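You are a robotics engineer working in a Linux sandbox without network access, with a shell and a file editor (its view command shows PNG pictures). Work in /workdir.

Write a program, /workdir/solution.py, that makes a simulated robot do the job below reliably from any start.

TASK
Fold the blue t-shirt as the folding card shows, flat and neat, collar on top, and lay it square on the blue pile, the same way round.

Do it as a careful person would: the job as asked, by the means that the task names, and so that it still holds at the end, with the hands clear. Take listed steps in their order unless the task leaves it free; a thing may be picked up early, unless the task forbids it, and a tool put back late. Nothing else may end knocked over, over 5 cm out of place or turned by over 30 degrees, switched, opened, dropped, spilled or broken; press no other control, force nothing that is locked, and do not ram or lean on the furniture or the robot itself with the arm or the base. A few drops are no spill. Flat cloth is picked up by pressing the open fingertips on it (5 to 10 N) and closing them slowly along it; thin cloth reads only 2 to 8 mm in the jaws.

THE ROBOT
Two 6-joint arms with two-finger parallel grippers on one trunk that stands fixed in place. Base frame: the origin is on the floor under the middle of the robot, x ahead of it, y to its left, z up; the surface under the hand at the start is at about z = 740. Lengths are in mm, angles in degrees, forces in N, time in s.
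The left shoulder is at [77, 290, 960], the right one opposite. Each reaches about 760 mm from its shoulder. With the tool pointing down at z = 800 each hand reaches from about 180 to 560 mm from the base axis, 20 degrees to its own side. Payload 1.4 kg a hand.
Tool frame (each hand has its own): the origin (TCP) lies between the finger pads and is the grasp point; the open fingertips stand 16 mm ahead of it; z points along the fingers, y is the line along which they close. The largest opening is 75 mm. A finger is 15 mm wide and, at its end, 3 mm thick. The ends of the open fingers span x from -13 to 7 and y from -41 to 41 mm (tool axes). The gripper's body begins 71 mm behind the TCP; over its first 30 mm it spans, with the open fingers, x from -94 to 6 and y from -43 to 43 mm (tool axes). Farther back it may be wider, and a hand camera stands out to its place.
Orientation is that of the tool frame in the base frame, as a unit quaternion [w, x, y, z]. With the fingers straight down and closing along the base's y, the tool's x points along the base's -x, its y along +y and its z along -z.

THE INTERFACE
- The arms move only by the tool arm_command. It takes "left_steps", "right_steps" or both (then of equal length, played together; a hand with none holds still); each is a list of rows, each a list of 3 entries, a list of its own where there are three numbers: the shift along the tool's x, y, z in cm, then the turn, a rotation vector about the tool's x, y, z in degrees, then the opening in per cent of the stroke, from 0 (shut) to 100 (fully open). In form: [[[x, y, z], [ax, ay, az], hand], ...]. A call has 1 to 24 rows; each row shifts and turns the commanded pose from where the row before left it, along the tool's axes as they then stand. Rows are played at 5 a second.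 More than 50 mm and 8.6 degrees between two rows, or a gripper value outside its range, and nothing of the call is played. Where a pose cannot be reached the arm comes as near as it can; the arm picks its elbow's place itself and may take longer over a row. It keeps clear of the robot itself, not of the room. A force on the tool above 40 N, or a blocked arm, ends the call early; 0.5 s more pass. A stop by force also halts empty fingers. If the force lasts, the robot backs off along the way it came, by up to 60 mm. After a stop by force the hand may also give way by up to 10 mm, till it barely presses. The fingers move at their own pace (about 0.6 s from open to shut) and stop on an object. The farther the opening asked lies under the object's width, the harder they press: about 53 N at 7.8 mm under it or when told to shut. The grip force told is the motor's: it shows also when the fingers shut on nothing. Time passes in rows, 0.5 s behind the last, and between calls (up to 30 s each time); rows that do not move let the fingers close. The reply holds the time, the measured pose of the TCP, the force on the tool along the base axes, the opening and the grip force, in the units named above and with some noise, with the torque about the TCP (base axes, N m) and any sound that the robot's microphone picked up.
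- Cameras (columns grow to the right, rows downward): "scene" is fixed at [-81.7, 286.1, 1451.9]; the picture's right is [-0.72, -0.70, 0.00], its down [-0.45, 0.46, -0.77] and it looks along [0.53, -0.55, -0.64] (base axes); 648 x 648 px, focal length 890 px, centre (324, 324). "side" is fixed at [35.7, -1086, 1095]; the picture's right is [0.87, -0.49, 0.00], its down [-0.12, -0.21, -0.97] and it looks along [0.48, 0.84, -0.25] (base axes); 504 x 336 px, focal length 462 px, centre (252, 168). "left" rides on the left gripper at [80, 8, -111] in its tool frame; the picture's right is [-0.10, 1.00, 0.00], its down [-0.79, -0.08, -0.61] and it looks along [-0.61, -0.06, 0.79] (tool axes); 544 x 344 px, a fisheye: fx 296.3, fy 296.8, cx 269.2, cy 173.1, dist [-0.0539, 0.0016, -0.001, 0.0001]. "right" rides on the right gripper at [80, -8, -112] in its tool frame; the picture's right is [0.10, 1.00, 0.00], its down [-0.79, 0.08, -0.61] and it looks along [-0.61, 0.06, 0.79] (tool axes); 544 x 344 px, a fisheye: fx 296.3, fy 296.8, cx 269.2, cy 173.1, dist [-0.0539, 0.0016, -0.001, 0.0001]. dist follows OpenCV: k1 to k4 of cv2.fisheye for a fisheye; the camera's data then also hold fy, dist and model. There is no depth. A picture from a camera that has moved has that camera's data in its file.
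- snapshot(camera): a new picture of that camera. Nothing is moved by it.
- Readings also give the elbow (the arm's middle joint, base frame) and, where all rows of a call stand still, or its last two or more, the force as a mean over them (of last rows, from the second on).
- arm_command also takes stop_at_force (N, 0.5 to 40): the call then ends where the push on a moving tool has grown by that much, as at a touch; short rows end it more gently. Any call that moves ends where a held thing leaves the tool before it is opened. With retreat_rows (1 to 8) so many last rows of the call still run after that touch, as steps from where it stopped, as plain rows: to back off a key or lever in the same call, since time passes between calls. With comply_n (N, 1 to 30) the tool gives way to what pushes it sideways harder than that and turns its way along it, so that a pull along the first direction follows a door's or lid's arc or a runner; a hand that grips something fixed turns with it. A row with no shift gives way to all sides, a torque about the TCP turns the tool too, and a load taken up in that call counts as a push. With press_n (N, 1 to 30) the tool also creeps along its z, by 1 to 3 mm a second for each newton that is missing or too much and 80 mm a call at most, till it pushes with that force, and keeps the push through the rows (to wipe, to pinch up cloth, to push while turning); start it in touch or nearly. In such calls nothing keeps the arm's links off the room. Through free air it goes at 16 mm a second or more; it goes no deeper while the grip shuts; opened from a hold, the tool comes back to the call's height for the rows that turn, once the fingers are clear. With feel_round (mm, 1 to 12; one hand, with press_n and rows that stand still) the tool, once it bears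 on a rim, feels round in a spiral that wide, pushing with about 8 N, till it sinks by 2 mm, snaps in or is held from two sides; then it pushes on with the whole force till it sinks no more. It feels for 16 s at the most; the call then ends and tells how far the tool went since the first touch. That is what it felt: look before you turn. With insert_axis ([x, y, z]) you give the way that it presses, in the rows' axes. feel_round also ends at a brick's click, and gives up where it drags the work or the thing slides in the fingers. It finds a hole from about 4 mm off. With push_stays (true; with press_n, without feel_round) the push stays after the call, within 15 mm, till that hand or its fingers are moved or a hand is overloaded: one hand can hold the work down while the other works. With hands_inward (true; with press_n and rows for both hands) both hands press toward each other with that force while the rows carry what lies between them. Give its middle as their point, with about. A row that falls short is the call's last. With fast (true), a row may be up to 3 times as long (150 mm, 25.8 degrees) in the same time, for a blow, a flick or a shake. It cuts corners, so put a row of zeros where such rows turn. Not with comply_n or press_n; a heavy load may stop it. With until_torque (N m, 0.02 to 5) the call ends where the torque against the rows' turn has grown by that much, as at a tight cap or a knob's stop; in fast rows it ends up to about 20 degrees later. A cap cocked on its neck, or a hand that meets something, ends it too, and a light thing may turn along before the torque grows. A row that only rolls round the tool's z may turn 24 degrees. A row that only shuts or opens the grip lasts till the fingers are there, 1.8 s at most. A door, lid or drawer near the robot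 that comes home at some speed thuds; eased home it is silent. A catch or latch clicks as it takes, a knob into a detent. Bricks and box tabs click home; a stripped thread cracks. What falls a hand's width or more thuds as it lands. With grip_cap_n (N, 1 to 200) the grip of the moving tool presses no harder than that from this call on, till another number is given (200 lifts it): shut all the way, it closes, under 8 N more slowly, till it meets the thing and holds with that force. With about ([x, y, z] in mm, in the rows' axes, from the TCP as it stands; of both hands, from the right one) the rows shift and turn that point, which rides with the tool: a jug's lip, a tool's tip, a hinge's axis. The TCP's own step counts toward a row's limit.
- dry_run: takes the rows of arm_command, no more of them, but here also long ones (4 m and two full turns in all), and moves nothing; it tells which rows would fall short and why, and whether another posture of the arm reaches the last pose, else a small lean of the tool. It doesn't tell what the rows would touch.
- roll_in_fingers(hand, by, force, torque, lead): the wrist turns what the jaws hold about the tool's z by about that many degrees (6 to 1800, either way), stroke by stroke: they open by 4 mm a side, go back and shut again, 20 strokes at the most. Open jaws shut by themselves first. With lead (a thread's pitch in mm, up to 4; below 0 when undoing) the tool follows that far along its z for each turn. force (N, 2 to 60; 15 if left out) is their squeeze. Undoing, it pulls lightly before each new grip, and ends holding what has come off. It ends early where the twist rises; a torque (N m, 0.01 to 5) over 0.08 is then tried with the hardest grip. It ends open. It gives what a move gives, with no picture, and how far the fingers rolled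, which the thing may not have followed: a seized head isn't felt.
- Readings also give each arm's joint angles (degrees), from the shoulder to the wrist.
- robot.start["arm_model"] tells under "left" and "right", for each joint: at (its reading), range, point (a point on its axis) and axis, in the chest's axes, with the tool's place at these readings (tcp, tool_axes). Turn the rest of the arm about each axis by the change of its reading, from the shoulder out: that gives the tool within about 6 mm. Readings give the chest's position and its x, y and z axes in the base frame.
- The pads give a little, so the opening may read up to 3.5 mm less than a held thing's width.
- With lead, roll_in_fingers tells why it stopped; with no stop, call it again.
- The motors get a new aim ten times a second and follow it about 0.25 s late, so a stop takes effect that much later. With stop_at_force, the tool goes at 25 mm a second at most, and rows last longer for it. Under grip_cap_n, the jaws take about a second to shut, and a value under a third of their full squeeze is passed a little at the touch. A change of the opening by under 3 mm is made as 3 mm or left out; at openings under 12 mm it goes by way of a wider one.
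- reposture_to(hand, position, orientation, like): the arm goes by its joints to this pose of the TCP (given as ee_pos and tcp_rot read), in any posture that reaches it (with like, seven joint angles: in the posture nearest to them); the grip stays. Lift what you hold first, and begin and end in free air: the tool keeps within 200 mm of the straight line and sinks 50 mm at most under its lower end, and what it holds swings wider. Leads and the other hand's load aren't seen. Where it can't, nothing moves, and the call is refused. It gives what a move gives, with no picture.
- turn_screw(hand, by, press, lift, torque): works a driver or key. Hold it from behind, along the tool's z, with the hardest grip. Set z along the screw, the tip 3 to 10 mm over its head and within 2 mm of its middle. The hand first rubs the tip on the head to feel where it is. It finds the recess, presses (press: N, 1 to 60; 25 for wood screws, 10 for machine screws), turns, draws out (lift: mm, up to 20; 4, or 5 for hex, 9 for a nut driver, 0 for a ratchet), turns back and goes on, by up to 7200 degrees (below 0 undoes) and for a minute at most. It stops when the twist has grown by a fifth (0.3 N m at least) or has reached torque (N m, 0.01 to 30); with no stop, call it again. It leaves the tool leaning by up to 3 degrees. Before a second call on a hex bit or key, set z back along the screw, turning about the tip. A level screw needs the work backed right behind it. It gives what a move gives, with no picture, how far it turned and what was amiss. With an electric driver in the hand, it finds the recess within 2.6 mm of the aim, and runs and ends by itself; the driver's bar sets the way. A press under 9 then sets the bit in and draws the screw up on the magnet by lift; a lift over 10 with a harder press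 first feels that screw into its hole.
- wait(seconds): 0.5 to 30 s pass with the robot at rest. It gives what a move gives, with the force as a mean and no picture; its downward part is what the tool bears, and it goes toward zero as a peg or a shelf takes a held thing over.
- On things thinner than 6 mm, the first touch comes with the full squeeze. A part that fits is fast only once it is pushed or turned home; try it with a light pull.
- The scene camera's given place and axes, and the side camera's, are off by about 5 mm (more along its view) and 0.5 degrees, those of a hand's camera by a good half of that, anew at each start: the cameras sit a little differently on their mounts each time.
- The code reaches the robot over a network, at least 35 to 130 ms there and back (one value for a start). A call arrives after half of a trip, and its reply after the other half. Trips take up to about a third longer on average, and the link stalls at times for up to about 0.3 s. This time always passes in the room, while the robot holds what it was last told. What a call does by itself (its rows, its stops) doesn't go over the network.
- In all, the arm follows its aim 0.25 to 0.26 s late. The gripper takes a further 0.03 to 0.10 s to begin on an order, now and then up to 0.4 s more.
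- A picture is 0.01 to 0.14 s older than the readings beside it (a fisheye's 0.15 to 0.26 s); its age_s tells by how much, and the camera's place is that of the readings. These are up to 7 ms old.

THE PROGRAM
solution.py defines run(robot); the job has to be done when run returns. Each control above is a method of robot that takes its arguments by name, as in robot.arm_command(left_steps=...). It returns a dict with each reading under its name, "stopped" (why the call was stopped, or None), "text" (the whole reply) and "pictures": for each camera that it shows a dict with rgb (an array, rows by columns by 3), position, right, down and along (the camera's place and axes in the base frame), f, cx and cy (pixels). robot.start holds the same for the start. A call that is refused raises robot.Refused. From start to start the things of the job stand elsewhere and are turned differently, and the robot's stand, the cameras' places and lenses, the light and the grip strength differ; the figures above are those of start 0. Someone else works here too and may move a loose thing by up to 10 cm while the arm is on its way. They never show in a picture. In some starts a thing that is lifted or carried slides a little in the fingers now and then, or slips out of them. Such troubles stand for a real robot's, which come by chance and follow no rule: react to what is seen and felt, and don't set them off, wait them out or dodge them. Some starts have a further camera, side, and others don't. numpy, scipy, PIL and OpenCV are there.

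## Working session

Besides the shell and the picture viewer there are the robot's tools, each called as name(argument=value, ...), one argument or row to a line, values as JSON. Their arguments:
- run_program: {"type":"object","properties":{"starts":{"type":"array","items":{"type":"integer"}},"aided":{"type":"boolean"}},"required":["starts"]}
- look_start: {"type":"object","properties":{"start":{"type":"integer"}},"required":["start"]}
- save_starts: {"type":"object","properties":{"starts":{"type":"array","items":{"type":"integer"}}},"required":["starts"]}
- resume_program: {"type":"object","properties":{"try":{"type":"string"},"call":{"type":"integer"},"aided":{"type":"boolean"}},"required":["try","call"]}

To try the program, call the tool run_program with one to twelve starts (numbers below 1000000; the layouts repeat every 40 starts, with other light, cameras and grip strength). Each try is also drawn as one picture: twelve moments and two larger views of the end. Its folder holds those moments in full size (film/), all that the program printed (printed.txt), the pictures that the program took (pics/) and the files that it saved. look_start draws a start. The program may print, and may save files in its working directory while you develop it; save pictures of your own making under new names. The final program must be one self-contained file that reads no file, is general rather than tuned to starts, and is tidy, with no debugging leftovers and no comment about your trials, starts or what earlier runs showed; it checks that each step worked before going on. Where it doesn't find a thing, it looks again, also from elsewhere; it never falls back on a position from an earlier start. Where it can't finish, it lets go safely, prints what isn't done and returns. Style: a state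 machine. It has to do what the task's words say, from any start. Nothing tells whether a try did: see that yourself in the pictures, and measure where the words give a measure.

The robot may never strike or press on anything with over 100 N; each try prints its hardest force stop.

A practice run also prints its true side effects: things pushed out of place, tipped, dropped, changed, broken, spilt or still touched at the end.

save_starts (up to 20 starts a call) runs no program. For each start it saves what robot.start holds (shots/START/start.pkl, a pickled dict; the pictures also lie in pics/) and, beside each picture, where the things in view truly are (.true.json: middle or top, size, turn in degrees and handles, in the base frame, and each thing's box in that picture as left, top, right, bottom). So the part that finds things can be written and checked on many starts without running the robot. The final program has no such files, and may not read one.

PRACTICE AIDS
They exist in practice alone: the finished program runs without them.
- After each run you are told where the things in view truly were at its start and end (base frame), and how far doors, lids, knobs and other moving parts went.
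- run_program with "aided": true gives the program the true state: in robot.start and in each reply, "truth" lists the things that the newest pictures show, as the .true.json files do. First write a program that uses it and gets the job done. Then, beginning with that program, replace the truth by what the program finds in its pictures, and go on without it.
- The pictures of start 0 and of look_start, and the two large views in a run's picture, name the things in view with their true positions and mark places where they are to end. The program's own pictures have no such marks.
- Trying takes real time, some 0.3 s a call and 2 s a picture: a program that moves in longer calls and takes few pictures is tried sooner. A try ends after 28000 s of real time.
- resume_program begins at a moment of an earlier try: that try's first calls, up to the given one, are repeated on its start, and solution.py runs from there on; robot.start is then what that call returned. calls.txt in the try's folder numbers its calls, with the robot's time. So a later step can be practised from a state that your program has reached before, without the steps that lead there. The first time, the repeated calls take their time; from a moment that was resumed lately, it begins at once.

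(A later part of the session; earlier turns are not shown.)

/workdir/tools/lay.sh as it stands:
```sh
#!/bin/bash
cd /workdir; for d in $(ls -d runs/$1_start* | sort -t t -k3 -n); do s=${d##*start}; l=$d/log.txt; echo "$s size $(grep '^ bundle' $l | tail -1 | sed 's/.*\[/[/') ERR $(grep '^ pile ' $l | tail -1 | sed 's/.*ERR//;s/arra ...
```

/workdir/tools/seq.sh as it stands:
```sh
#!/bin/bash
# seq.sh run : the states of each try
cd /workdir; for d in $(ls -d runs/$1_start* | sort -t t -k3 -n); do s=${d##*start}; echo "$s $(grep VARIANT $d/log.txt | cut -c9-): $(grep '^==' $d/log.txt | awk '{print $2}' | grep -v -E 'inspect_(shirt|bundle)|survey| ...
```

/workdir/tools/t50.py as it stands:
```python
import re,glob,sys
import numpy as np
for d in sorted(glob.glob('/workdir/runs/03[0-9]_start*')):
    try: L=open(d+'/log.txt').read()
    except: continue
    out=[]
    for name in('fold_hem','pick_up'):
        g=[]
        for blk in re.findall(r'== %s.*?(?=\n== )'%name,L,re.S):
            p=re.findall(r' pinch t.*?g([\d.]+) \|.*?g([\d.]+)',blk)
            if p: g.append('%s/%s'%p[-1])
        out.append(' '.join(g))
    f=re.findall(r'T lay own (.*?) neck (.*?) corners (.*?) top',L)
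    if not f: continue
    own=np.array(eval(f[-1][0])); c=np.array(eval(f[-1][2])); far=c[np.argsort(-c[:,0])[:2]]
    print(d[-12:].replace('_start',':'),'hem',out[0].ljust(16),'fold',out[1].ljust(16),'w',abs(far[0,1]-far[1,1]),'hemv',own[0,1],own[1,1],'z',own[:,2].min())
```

run_program(
  starts=[302,319,299,307,290,303,308,294,312,285,321,300],
  aided=true,
)

```text
start 302: the program ran to its end; ended at 314 s after 188 calls; force stops 0; side effects: none; picture: runs/039_start302/film.png
truly, at the start (base frame, mm): blue t-shirt middle [470.0, 10.0, 742.0], its own corners (two of the hem, then the upper outer ends) [[279.0, -202.0, 742.0], [209.0, 124.0, 742.0], [529.0, 281.0, 743.0], [635.0, -212.0, 743.0]], the middle of its top edge [668.0, 53.0, 742.0], 100% lying open; folded blue t-shirt middle [364.0, -456.0, 792.0], turned -109.0 degrees; folded blue t-shirt middle [371.0, -463.0, 771.0], turned -108.0 degrees; folded blue t-shirt middle [367.0, -454.0, 750.0], turned -111.0 degrees; folding card middle [698.0, -430.0, 873.0], turned -85.0 degrees
truly, at the end (base frame, mm): blue t-shirt middle [339.0, -462.0, 817.0], its own corners (two of the hem, then the upper outer ends) [[436.0, -454.0, 806.0], [414.0, -542.0, 808.0], [387.0, -414.0, 815.0], [354.0, -535.0, 815.0]], the middle of its top edge [446.0, -494.0, 807.0], 23% lying open; folded blue t-shirt middle [364.0, -456.0, 792.0], turned -109.0 degrees; folded blue t-shirt middle [372.0, -463.0, 771.0], turned -108.0 degrees; folded blue t-shirt middle [367.0, -454.0, 750.0], turned -111.0 degrees; folding card middle [698.0, -430.0, 873.0], turned -85.0 degrees; grey tote middle [596.0, 600.0, 777.0], turned 0.0 degrees

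start 319: the program ran to its end; ended at 298 s after 187 calls; force stops 0; side effects: none; picture: runs/039_start319/film.png
truly, at the start (base frame, mm): blue t-shirt middle [423.0, 45.0, 742.0], its own corners (two of the hem, then the upper outer ends) [[221.0, -157.0, 742.0], [168.0, 172.0, 742.0], [496.0, 312.0, 743.0], [577.0, -183.0, 743.0]], the middle of its top edge [623.0, 77.0, 742.0], 100% lying open; folded blue t-shirt middle [367.0, -445.0, 792.0], turned -92.0 degrees; folded blue t-shirt middle [377.0, -448.0, 771.0], turned -91.0 degrees; folded blue t-shirt middle [371.0, -444.0, 750.0], turned -94.0 degrees
truly, at the end (base frame, mm): blue t-shirt middle [332.0, -441.0, 813.0], its own corners (two of the hem, then the upper outer ends) [[402.0, -352.0, 810.0], [420.0, -488.0, 810.0], [388.0, -397.0, 808.0], [394.0, -486.0, 822.0]], the middle of its top edge [447.0, -448.0, 804.0], 28% lying open; folded blue t-shirt middle [368.0, -445.0, 792.0], turned -92.0 degrees; folded blue t-shirt middle [377.0, -448.0, 771.0], turned -91.0 degrees; folded blue t-shirt middle [371.0, -444.0, 750.0], turned -94.0 degrees; folding card middle [685.0, -372.0, 873.0], turned -87.0 degrees

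start 299: the program ran to its end; ended at 214 s after 132 calls; force stops 0; side effects: none; picture: runs/039_start299/film.png
truly, at the start (base frame, mm): blue t-shirt middle [466.0, 70.0, 742.0], its own corners (two of the hem, then the upper outer ends) [[241.0, -105.0, 742.0], [228.0, 228.0, 742.0], [571.0, 327.0, 743.0], [589.0, -177.0, 743.0]], the middle of its top edge [669.0, 78.0, 742.0], 100% lying open; folded blue t-shirt middle [371.0, -415.0, 792.0], turned -73.0 degrees; folded blue t-shirt middle [382.0, -413.0, 771.0], turned -72.0 degrees; folded blue t-shirt middle [375.0, -408.0, 750.0], turned -74.0 degrees
truly, at the end (base frame, mm): blue t-shirt middle [350.0, -420.0, 818.0], its own corners (two of the hem, then the upper outer ends) [[413.0, -345.0, 807.0], [439.0, -409.0, 811.0], [390.0, -350.0, 815.0], [416.0, -460.0, 821.0]], the middle of its top edge [454.0, -393.0, 804.0], 25% lying open; folded blue t-shirt middle [371.0, -414.0, 792.0], turned -73.0 degrees; folded blue t-shirt middle [382.0, -413.0, 771.0], turned -72.0 degrees; folded blue t-shirt middle [375.0, -408.0, 750.0], turned -74.0 degrees; folding card middle [667.0, -413.0, 873.0], turned -90.0 degrees

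start 307: the program ran to its end; ended at 209 s after 118 calls; force stops 0; side effects: none; picture: runs/039_start307/film.png
truly, at the start (base frame, mm): blue t-shirt middle [481.0, -24.0, 742.0], its own corners (two of the hem, then the upper outer ends) [[245.0, -185.0, 742.0], [254.0, 148.0, 742.0], [602.0, 225.0, 743.0], [590.0, -279.0, 743.0]], the middle of its top edge [684.0, -29.0, 742.0], 100% lying open; folded blue t-shirt middle [350.0, -363.0, 792.0], turned -96.0 degrees; folded blue t-shirt middle [360.0, -369.0, 771.0], turned -95.0 degrees; folded blue t-shirt middle [354.0, -365.0, 750.0], turned -97.0 degrees
truly, at the end (base frame, mm): blue t-shirt middle [332.0, -365.0, 819.0], its own corners (two of the hem, then the upper outer ends) [[404.0, -353.0, 804.0], [377.0, -435.0, 812.0], [398.0, -302.0, 812.0], [381.0, -436.0, 832.0]], the middle of its top edge [446.0, -379.0, 804.0], 24% lying open; folded blue t-shirt middle [350.0, -363.0, 792.0], turned -96.0 degrees; folded blue t-shirt middle [360.0, -369.0, 771.0], turned -95.0 degrees; folded blue t-shirt middle [354.0, -365.0, 750.0], turned -97.0 degrees; folding card middle [656.0, -531.0, 873.0], turned -88.0 degrees

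start 290: the program ran to its end; ended at 256 s after 142 calls; force stops 0; side effects: none; picture: runs/039_start290/film.png
truly, at the start (base frame, mm): blue t-shirt middle [427.0, -73.0, 742.0], its own corners (two of the hem, then the upper outer ends) [[230.0, -279.0, 742.0], [169.0, 48.0, 742.0], [493.0, 196.0, 743.0], [586.0, -300.0, 743.0]], the middle of its top edge [626.0, -36.0, 742.0], 100% lying open; folded blue t-shirt middle [341.0, -436.0, 792.0], turned -83.0 degrees; folded blue t-shirt middle [354.0, -431.0, 771.0], turned -82.0 degrees; folded blue t-shirt middle [347.0, -428.0, 750.0], turned -84.0 degrees
truly, at the end (base frame, mm): blue t-shirt middle [312.0, -439.0, 817.0], its own corners (two of the hem, then the upper outer ends) [[403.0, -399.0, 806.0], [414.0, -476.0, 811.0], [331.0, -370.0, 815.0], [367.0, -490.0, 819.0]], the middle of its top edge [422.0, -429.0, 813.0], 24% lying open; folded blue t-shirt middle [342.0, -436.0, 792.0], turned -83.0 degrees; folded blue t-shirt middle [354.0, -431.0, 771.0], turned -82.0 degrees; folded blue t-shirt middle [347.0, -428.0, 750.0], turned -84.0 degrees; grey tote middle [596.0, 550.0, 777.0], turned 0.0 degrees; folding card middle [622.0, -564.0, 873.0], turned -87.0 degrees

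start 303: the program ran to its end; ended at 236 s after 141 calls; force stops 0; side effects: none; picture: runs/039_start303/film.png
truly, at the start (base frame, mm): blue t-shirt middle [435.0, 44.0, 742.0], its own corners (two of the hem, then the upper outer ends) [[188.0, -99.0, 742.0], [221.0, 233.0, 742.0], [574.0, 284.0, 743.0], [524.0, -218.0, 743.0]], the middle of its top edge [637.0, 24.0, 742.0], 100% lying open; folded blue t-shirt middle [300.0, -420.0, 792.0], turned -84.0 degrees; folded blue t-shirt middle [313.0, -416.0, 771.0], turned -83.0 degrees; folded blue t-shirt middle [306.0, -413.0, 750.0], turned -85.0 degrees; folding card middle [630.0, -473.0, 873.0], turned -73.0 degrees
truly, at the end (base frame, mm): blue t-shirt middle [296.0, -425.0, 816.0], its own corners (two of the hem, then the upper outer ends) [[368.0, -367.0, 806.0], [379.0, -455.0, 807.0], [347.0, -362.0, 818.0], [361.0, -468.0, 822.0]], the middle of its top edge [413.0, -411.0, 804.0], 27% lying open; folded blue t-shirt middle [300.0, -420.0, 792.0], turned -84.0 degrees; folded blue t-shirt middle [313.0, -416.0, 771.0], turned -83.0 degrees; folded blue t-shirt middle [306.0, -413.0, 750.0], turned -85.0 degrees; folding card middle [630.0, -473.0, 873.0], turned -73.0 degrees

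start 308: the program ran to its end; ended at 219 s after 130 calls; force stops 0; side effects: none; picture: runs/039_start308/film.png
truly, at the start (base frame, mm): blue t-shirt middle [426.0, 15.0, 742.0], its own corners (two of the hem, then the upper outer ends) [[203.0, -163.0, 742.0], [187.0, 170.0, 742.0], [528.0, 273.0, 743.0], [553.0, -231.0, 743.0]], the middle of its top edge [629.0, 25.0, 742.0], 100% lying open; folded blue t-shirt middle [316.0, -370.0, 792.0], turned -100.0 degrees; folded blue t-shirt middle [325.0, -380.0, 771.0], turned -98.0 degrees; folded blue t-shirt middle [320.0, -374.0, 750.0], turned -101.0 degrees
truly, at the end (base frame, mm): blue t-shirt middle [304.0, -367.0, 818.0], its own corners (two of the hem, then the upper outer ends) [[386.0, -344.0, 811.0], [382.0, -413.0, 805.0], [348.0, -308.0, 816.0], [346.0, -426.0, 827.0]], the middle of its top edge [403.0, -397.0, 804.0], 24% lying open; folded blue t-shirt middle [316.0, -370.0, 792.0], turned -99.0 degrees; folded blue t-shirt middle [325.0, -380.0, 771.0], turned -98.0 degrees; folded blue t-shirt middle [320.0, -374.0, 750.0], turned -101.0 degrees; folding card middle [611.0, -513.0, 873.0], turned -92.0 degrees

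start 294: the program ran to its end; ended at 218 s after 128 calls; force stops 0; side effects: none; picture: runs/039_start294/film.png
truly, at the start (base frame, mm): blue t-shirt middle [513.0, 46.0, 742.0], its own corners (two of the hem, then the upper outer ends) [[333.0, -175.0, 742.0], [246.0, 146.0, 742.0], [558.0, 320.0, 743.0], [690.0, -167.0, 743.0]], the middle of its top edge [709.0, 100.0, 742.0], 100% lying open; folded blue t-shirt middle [347.0, -374.0, 792.0], turned -90.0 degrees; folded blue t-shirt middle [359.0, -375.0, 771.0], turned -89.0 degrees; folded blue t-shirt middle [351.0, -372.0, 750.0], turned -92.0 degrees
truly, at the end (base frame, mm): blue t-shirt middle [325.0, -373.0, 816.0], its own corners (two of the hem, then the upper outer ends) [[406.0, -294.0, 813.0], [412.0, -411.0, 809.0], [372.0, -316.0, 816.0], [368.0, -437.0, 827.0]], the middle of its top edge [434.0, -391.0, 804.0], 27% lying open; folded blue t-shirt middle [347.0, -374.0, 792.0], turned -90.0 degrees; folded blue t-shirt middle [359.0, -375.0, 771.0], turned -89.0 degrees; folded blue t-shirt middle [351.0, -372.0, 750.0], turned -92.0 degrees

start 312: the program ran to its end; ended at 231 s after 132 calls; force stops 0; side effects: none; picture: runs/039_start312/film.png
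truly, at the start (base frame, mm): blue t-shirt middle [536.0, 72.0, 742.0], its own corners (two of the hem, then the upper outer ends) [[332.0, -127.0, 742.0], [282.0, 202.0, 742.0], [612.0, 338.0, 743.0], [687.0, -161.0, 743.0]], the middle of its top edge [737.0, 102.0, 742.0], 100% lying open; folded blue t-shirt middle [420.0, -295.0, 792.0], turned -108.0 degrees; folded blue t-shirt middle [428.0, -303.0, 771.0], turned -107.0 degrees; folded blue t-shirt middle [424.0, -294.0, 750.0], turned -110.0 degrees
truly, at the end (base frame, mm): blue t-shirt middle [407.0, -286.0, 818.0], its own corners (two of the hem, then the upper outer ends) [[483.0, -264.0, 808.0], [476.0, -376.0, 805.0], [441.0, -236.0, 828.0], [459.0, -352.0, 825.0]], the middle of its top edge [518.0, -313.0, 804.0], 27% lying open; folded blue t-shirt middle [420.0, -295.0, 792.0], turned -108.0 degrees; folded blue t-shirt middle [428.0, -303.0, 771.0], turned -107.0 degrees; folded blue t-shirt middle [424.0, -294.0, 750.0], turned -110.0 degrees

start 285: the program ran to its end; ended at 218 s after 130 calls; force stops 0; side effects: none; picture: runs/039_start285/film.png
truly, at the start (base frame, mm): blue t-shirt middle [513.0, 91.0, 742.0], its own corners (two of the hem, then the upper outer ends) [[302.0, -100.0, 742.0], [264.0, 231.0, 742.0], [599.0, 355.0, 743.0], [656.0, -146.0, 743.0]], the middle of its top edge [715.0, 114.0, 742.0], 100% lying open; folded blue t-shirt middle [390.0, -341.0, 792.0], turned -94.0 degrees; folded blue t-shirt middle [400.0, -346.0, 771.0], turned -93.0 degrees; folded blue t-shirt middle [394.0, -342.0, 750.0], turned -95.0 degrees
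truly, at the end (base frame, mm): blue t-shirt middle [374.0, -341.0, 819.0], its own corners (two of the hem, then the upper outer ends) [[487.0, -330.0, 804.0], [466.0, -390.0, 806.0], [410.0, -286.0, 816.0], [403.0, -365.0, 823.0]], the middle of its top edge [469.0, -365.0, 813.0], 23% lying open; folded blue t-shirt middle [390.0, -341.0, 792.0], turned -94.0 degrees; folded blue t-shirt middle [400.0, -346.0, 771.0], turned -93.0 degrees; folded blue t-shirt middle [394.0, -342.0, 750.0], turned -95.0 degrees; folding card middle [693.0, -393.0, 873.0], turned -89.0 degrees

start 321: the program ran to its end; ended at 238 s after 144 calls; force stops 0; side effects: none; picture: runs/039_start321/film.png
truly, at the start (base frame, mm): blue t-shirt middle [561.0, 158.0, 742.0], its own corners (two of the hem, then the upper outer ends) [[331.0, -11.0, 742.0], [328.0, 322.0, 742.0], [674.0, 411.0, 743.0], [678.0, -94.0, 743.0]], the middle of its top edge [764.0, 160.0, 742.0], 100% lying open; folded blue t-shirt middle [428.0, -342.0, 792.0], turned -94.0 degrees; folded blue t-shirt middle [438.0, -346.0, 771.0], turned -92.0 degrees; folded blue t-shirt middle [432.0, -342.0, 750.0], turned -95.0 degrees
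truly, at the end (base frame, mm): blue t-shirt middle [404.0, -344.0, 822.0], its own corners (two of the hem, then the upper outer ends) [[494.0, -326.0, 824.0], [491.0, -384.0, 815.0], [452.0, -277.0, 814.0], [416.0, -403.0, 824.0]], the middle of its top edge [504.0, -348.0, 815.0], 21% lying open; folded blue t-shirt middle [428.0, -342.0, 792.0], turned -94.0 degrees; folded blue t-shirt middle [438.0, -346.0, 771.0], turned -92.0 degrees; folded blue t-shirt middle [432.0, -342.0, 750.0], turned -95.0 degrees

start 300: the program ran to its end; ended at 270 s after 167 calls; force stops 0; side effects: none; picture: runs/039_start300/film.png
truly, at the start (base frame, mm): blue t-shirt middle [422.0, 16.0, 742.0], its own corners (two of the hem, then the upper outer ends) [[209.0, -175.0, 742.0], [174.0, 156.0, 742.0], [510.0, 279.0, 743.0], [563.0, -223.0, 743.0]], the middle of its top edge [624.0, 37.0, 742.0], 100% lying open; folded blue t-shirt middle [379.0, -488.0, 792.0], turned -102.0 degrees; folded blue t-shirt middle [388.0, -499.0, 771.0], turned -101.0 degrees; folded blue t-shirt middle [383.0, -491.0, 750.0], turned -104.0 degrees
truly, at the end (base frame, mm): blue t-shirt middle [325.0, -453.0, 810.0], its own corners (two of the hem, then the upper outer ends) [[349.0, -392.0, 799.0], [380.0, -479.0, 804.0], [311.0, -366.0, 816.0], [403.0, -510.0, 808.0]], the middle of its top edge [465.0, -485.0, 804.0], 25% lying open; folded blue t-shirt middle [380.0, -488.0, 792.0], turned -102.0 degrees; folded blue t-shirt middle [388.0, -499.0, 771.0], turned -101.0 degrees; folded blue t-shirt middle [383.0, -491.0, 750.0], turned -104.0 degrees; grey tote middle [596.0, 600.0, 777.0], turned 0.0 degrees; folding card middle [686.0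, -494.0, 873.0], turned -86.0 degrees
```

```bash
cd /workdir && tools/seq.sh 039 && tools/lay.sh 039; python3 tools/t50.py | grep 039
```

```text
285 0: sidex2 hem turnx3 lay ip   [0!] neck [80 -18 11] corners [[80 -86] [85 77] [-96 77] [-108 -71]] top 44
290 0: sidex2 make_room hem turnx3 lay ip square_up ip   [0!] neck [80 -3 11] corners [[-117 -72] [60 -93] [75 85] [-113 76]] top 44
294 0: sidex2 hem turnx3 lay ip   [0!] neck [87 -17 2] corners [[-107 -76] [86 -93] [81 83] [-112 80]] top 39
299 0: sidex2 hem turnx3 lay ip square_up ip   [0!] neck [86 -4 2] corners [[-99 -81] [85 -94] [74 82] [-118 70]] top 43
300 0: sidex2 hem turnx3 lay square_up ip square_up ip square_up ip square_up ip   [0!] neck [83 21 2] corners [[86 -25] [84 94] [-156 86] [-141 -67]] top 51
302 0: sidex2 make_room hem turnx3 lay square_up ip square_up ip square_up ip square_up ip   [0!] neck [90 -9 5] corners [[67 -95] [100 59] [-102 71] [-118 -78]] top 41
303 0: sidex2 make_room hem turnx3 lay ip square_up ip   [0!] neck [113 -3 2] corners [[-95 -81] [109 -95] [103 87] [-100 70]] top 37
307 0: sidex2 hem turnx3 lay ip   [0!] neck [97 -6 2] corners [[93 -92] [97 75] [-103 75] [-109 -73]] top 41
308 0: sidex2 make_room hem turnx3 lay ip   [0!] neck [90 -13 2] corners [[87 -95] [96 75] [-97 80] [-101 -73]] top 37
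312 0: sidex2 hem turnx3 lay ip   [0!] neck [99 13 2] corners [[98 -76] [87 104] [-107 82] [-81 -86]] top 41
319 0: sidex2 make_room hem turnx3 lay ip square_up ip square_up ip square_up ip square_up ip   [0!] neck [79 0 2] corners [[-124 -78] [76 -91] [64 99] [-140 78]] top 43
321 0: sidex2 hem turnx3 lay ip   [10!] neck [76 -1 13] corners [[81 -79] [86 65] [-107 72] [-107 -74]] top 47
285 size [207 170 177.5] ERR  [18.3 2.6] 0.3 tips   [[-56 51 31] [-62 -54 18]]
    T lay neck [80 -20 15]  [[78 -87] [82 77] [-66 82] [-84 -86]] top 51 
    T FINAL neck [80 -18 11]  [[80 -86] [85 77] [-96 77] [-108 -71]] top 44  print [-4 -2] -1.0 neck [106 -4] over [2 -0 8]
290 size [223.4 169.9 168 ] ERR  [3.1 0.4] 0.3 tips   [[-78 52 30] [-81 -52 19]]
    T lay neck [71 -10 16]  [[-100 -70] [58 -90] [71 81] [-86 79]] top 54 
    T FINAL neck [75 -10 12]  [[-116 -72] [62 -90] [74 81] [-113 76]] top 46  print [-13 -5] -2.7 neck [97 -10] over [-1 9 5]
    T FINAL neck [80 -3 11]  [[-117 -72] [60 -93] [75 85] [-113 76]] top 44  print [-7 0] 0.2 neck [103 1] over [-0 6 4]
294 size [218.6 163.4 180.4] ERR  [-0.6 -2.9] 0.3 tips   [[-83 48 30] [-79 -60 18]]
    T lay neck [86 -17 3]  [[-86 -82] [89 -87] [79 84] [-102 77]] top 47 
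    T FINAL neck [87 -17 2]  [[-107 -76] [86 -93] [81 83] [-112 80]] top 39  print [-4 2] 1.1 neck [106 4] over [19 5 6]
299 size [224.2 169.6 165.3] ERR  [-4.1 2.4] 1.4 tips   [[-90 54 27] [-82 -49 20]]
    T lay neck [76 -19 8]  [[-89 -78] [70 -105] [56 92] [-91 77]] top 50 
    T FINAL neck [76 -17 5]  [[-105 -78] [75 -104] [78 71] [-114 71]] top 43  print [-2 -8] -4.2 neck [107 -16] over [1 19 1]
    T FINAL neck [86 -4 2]  [[-99 -81] [85 -94] [74 82] [-118 70]] top 43  print [0 -1] -0.5 neck [110 -2] over [14 11 1]
300 size [219.2 160.7 158 ] ERR  [7.4 0.2] -0.5 tips   [[-131 62 28] [-116 -35 19]]
    T lay neck [-7 60 8]  [[-135 -61] [20 -10] [-30 125] [-175 75]] top 45 
    T FINAL neck [46 37 2]  [[65 -13] [48 96] [-151 81] [-148 -71]] top 38  print [-30 5] 2.7 neck [80 10] over [9 0 34]
    T FINAL neck [77 24 2]  [[82 -21] [76 96] [-155 86] [-141 -68]] top 50  print [-15 3] 1.6 neck [95 6] over [6 2 31]
    T FINAL neck [81 22 2]  [[84 -24] [82 95] [-155 87] [-140 -66]] top 51  print [-14 4] 2.1 neck [96 8] over [6 -0 33]
    T FINAL neck [83 21 2]  [[86 -25] [84 94] [-156 86] [-141 -67]] top 51  print [-13 2] 1.0 neck [97 4] over [5 2 30]
302 size [224.4 156.3 164.9] ERR  [-9.8 -3.6] 0.4 tips   [[-146 47 16] [-127 -48 18]]
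    T lay neck [35 -11 5]  [[14 -93] [47 63] [-140 77] [-126 -76]] top 40 
    T FINAL neck [84 -32 2]  [[58 -112] [102 42] [-96 71] [-122 -79]] top 38  print [-1 -12] -6.1 neck [109 -24] over [-2 nan 7]
    T FINAL neck [90 -23 2]  [[63 -105] [104 45] [-99 70] [-121 -79]] top 39  print [-0 -6] -3.3 neck [109 -13] over [-0 12 7]
    T FINAL neck [89 -15 2]  [[66 -101] [101 55] [-101 71] [-120 -78]] top 40  print [-2 -6] -3.0 neck [108 -12] over [-0 10 8]
    T FINAL neck [90 -9 5]  [[67 -95] [100 59] [-102 71] [-118 -78]] top 41  print [-2 -3] -1.7 neck [108 -7] over [-0 5 7]
303 size [224.6 165.7 175.8] ERR  [6.3 -5.6] 2.0 tips   [[-71 41 34] [-76 -64 19]]
    T lay neck [109 -21 2]  [[-83 -85] [94 -109] [107 70] [-74 68]] top 43 
    T FINAL neck [110 -20 2]  [[-100 -79] [96 -109] [109 71] [-95 69]] top 38  print [-0 -9] -4.6 neck [110 -18] over [2 22 6]
    T FINAL neck [113 -3 2]  [[-95 -81] [109 -95] [103 87] [-100 70]] top 37  print [-0 -1] -0.5 neck [110 -2] over [10 10 5]
307 size [228 161.6 159.8] ERR  [-4.2 1 ] 1.6 tips   [[-85 44 32] [-84 -53 19]]
    T lay neck [95 -7 2]  [[91 -92] [94 73] [-83 77] [-92 -73]] top 48 
    T FINAL neck [97 -6 2]  [[93 -92] [97 75] [-103 75] [-109 -73]] top 41  print [-4 -2] -1.1 neck [106 -4] over [-1 3 11]
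308 size [216 160.5 168.9] ERR  [1.2 -1.9] 1.0 tips   [[-80 49 27] [-77 -57 23]]
    T lay neck [89 -13 3]  [[87 -95] [94 75] [-78 80] [-78 -74]] top 49 
    T FINAL neck [90 -13 2]  [[87 -95] [96 75] [-97 80] [-101 -73]] top 37  print [-4 -2] -1.2 neck [106 -5] over [7 6 11]
312 size [223 187.4 184.4] ERR  [-2.8 -4.5] 0.2 tips   [[-80 54 33] [-76 -73 18]]
    T lay neck [98 14 2]  [[98 -76] [85 105] [-100 78] [-82 -84]] top 42 
    T FINAL neck [99 13 2]  [[98 -76] [87 104] [-107 82] [-81 -86]] top 41  print [-2 4] 2.0 neck [108 8] over [12 4 8]
319 size [226.7 169.6 172.3] ERR  [-2.8 -1.2] -0.2 tips   [[-109 55 34] [-101 -53 20]]
    T lay neck [70 3 2]  [[-101 -82] [65 -89] [56 102] [-133 79]] top 46 
    T FINAL neck [70 2 2]  [[-128 -75] [66 -90] [58 101] [-142 81]] top 42  print [-22 1] 0.5 neck [88 2] over [11 9 24]
    T FINAL neck [78 0 2]  [[-125 -77] [73 -91] [63 99] [-141 79]] top 43  print [-15 -0] -0.1 neck [95 -0] over [10 10 22]
    T FINAL neck [79 0 2]  [[-124 -77] [75 -91] [64 99] [-140 78]] top 43  print [-14 0] 0.1 neck [96 0] over [10 8 22]
    T FINAL neck [79 1 2]  [[-123 -78] [76 -91] [65 99] [-140 78]] top 43  print [-13 2] 1.0 neck [97 4] over [13 8 22]
    T FINAL neck [79 0 2]  [[-124 -78] [76 -91] [64 99] [-140 78]] top 43  print [-12 2] 0.8 neck [98 3] over [14 9 21]
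321 size [212.6 151.9 160.8] ERR  [7.2 5.2] 1.5 tips   [[-71 49 30] [-73 -42 29]]
    T lay neck [75 -2 15]  [[79 -79] [85 64] [-83 73] [-90 -70]] top 52 
    T FINAL neck [76 -1 13]  [[81 -79] [86 65] [-107 72] [-107 -74]] top 47  print [-6 -0] -0.2 neck [104 -1] over [1 0 4]
039:285 hem 6.6/4.5          fold 6.6/7.5          w 164 hemv 18 -45 z 2
039:290 hem 3.4/5.7          fold 7.2/7.6          w 171 hemv 28 -53 z 9
039:294 hem 6.1/4.0          fold 6.5/7.0          w 171 hemv 80 -37 z 8
039:299 hem 5.8/3.2          fold 6.8/6.1          w 197 hemv 40 -21 z 7
039:300 hem 7.2/6.0          fold 7.4/6.7          w 135 hemv 80 6 z 2
039:302 hem 3.1/2.5          fold 7.8/6.2          w 156 hemv 44 -50 z 5
039:303 hem 6.6/5.0          fold 6.9/7.2          w 179 hemv 34 -55 z 8
039:307 hem 3.2/4.5          fold 7.2/6.5          w 165 hemv 15 -69 z 2
039:308 hem 3.6/4.5          fold 7.8/6.6          w 170 hemv 37 -32 z 4
039:312 hem 5.2/3.4          fold 6.5/5.9          w 181 hemv 50 -60 z 3
039:319 hem 5.0/4.1          fold 7.2/6.7          w 191 hemv 94 -40 z 9
039:321 hem 3.7/5.2          fold 7.0/7.4          w 143 hemv 19 -38 z 12
```

```bash
cd /workdir && python3 tools/top.py v/t39.png 039:302 039:319 039:299 039:307 039:290 039:303 039:308 039:294 039:312 039:285 039:321 039:300; wc -l prog/*.py
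```

```text
  121 prog/a_base.py
  252 prog/b_arms.py
  320 prog/c_eyes.py
  671 prog/d_job.py
  109 prog/z_dev.py
 1473 total
```

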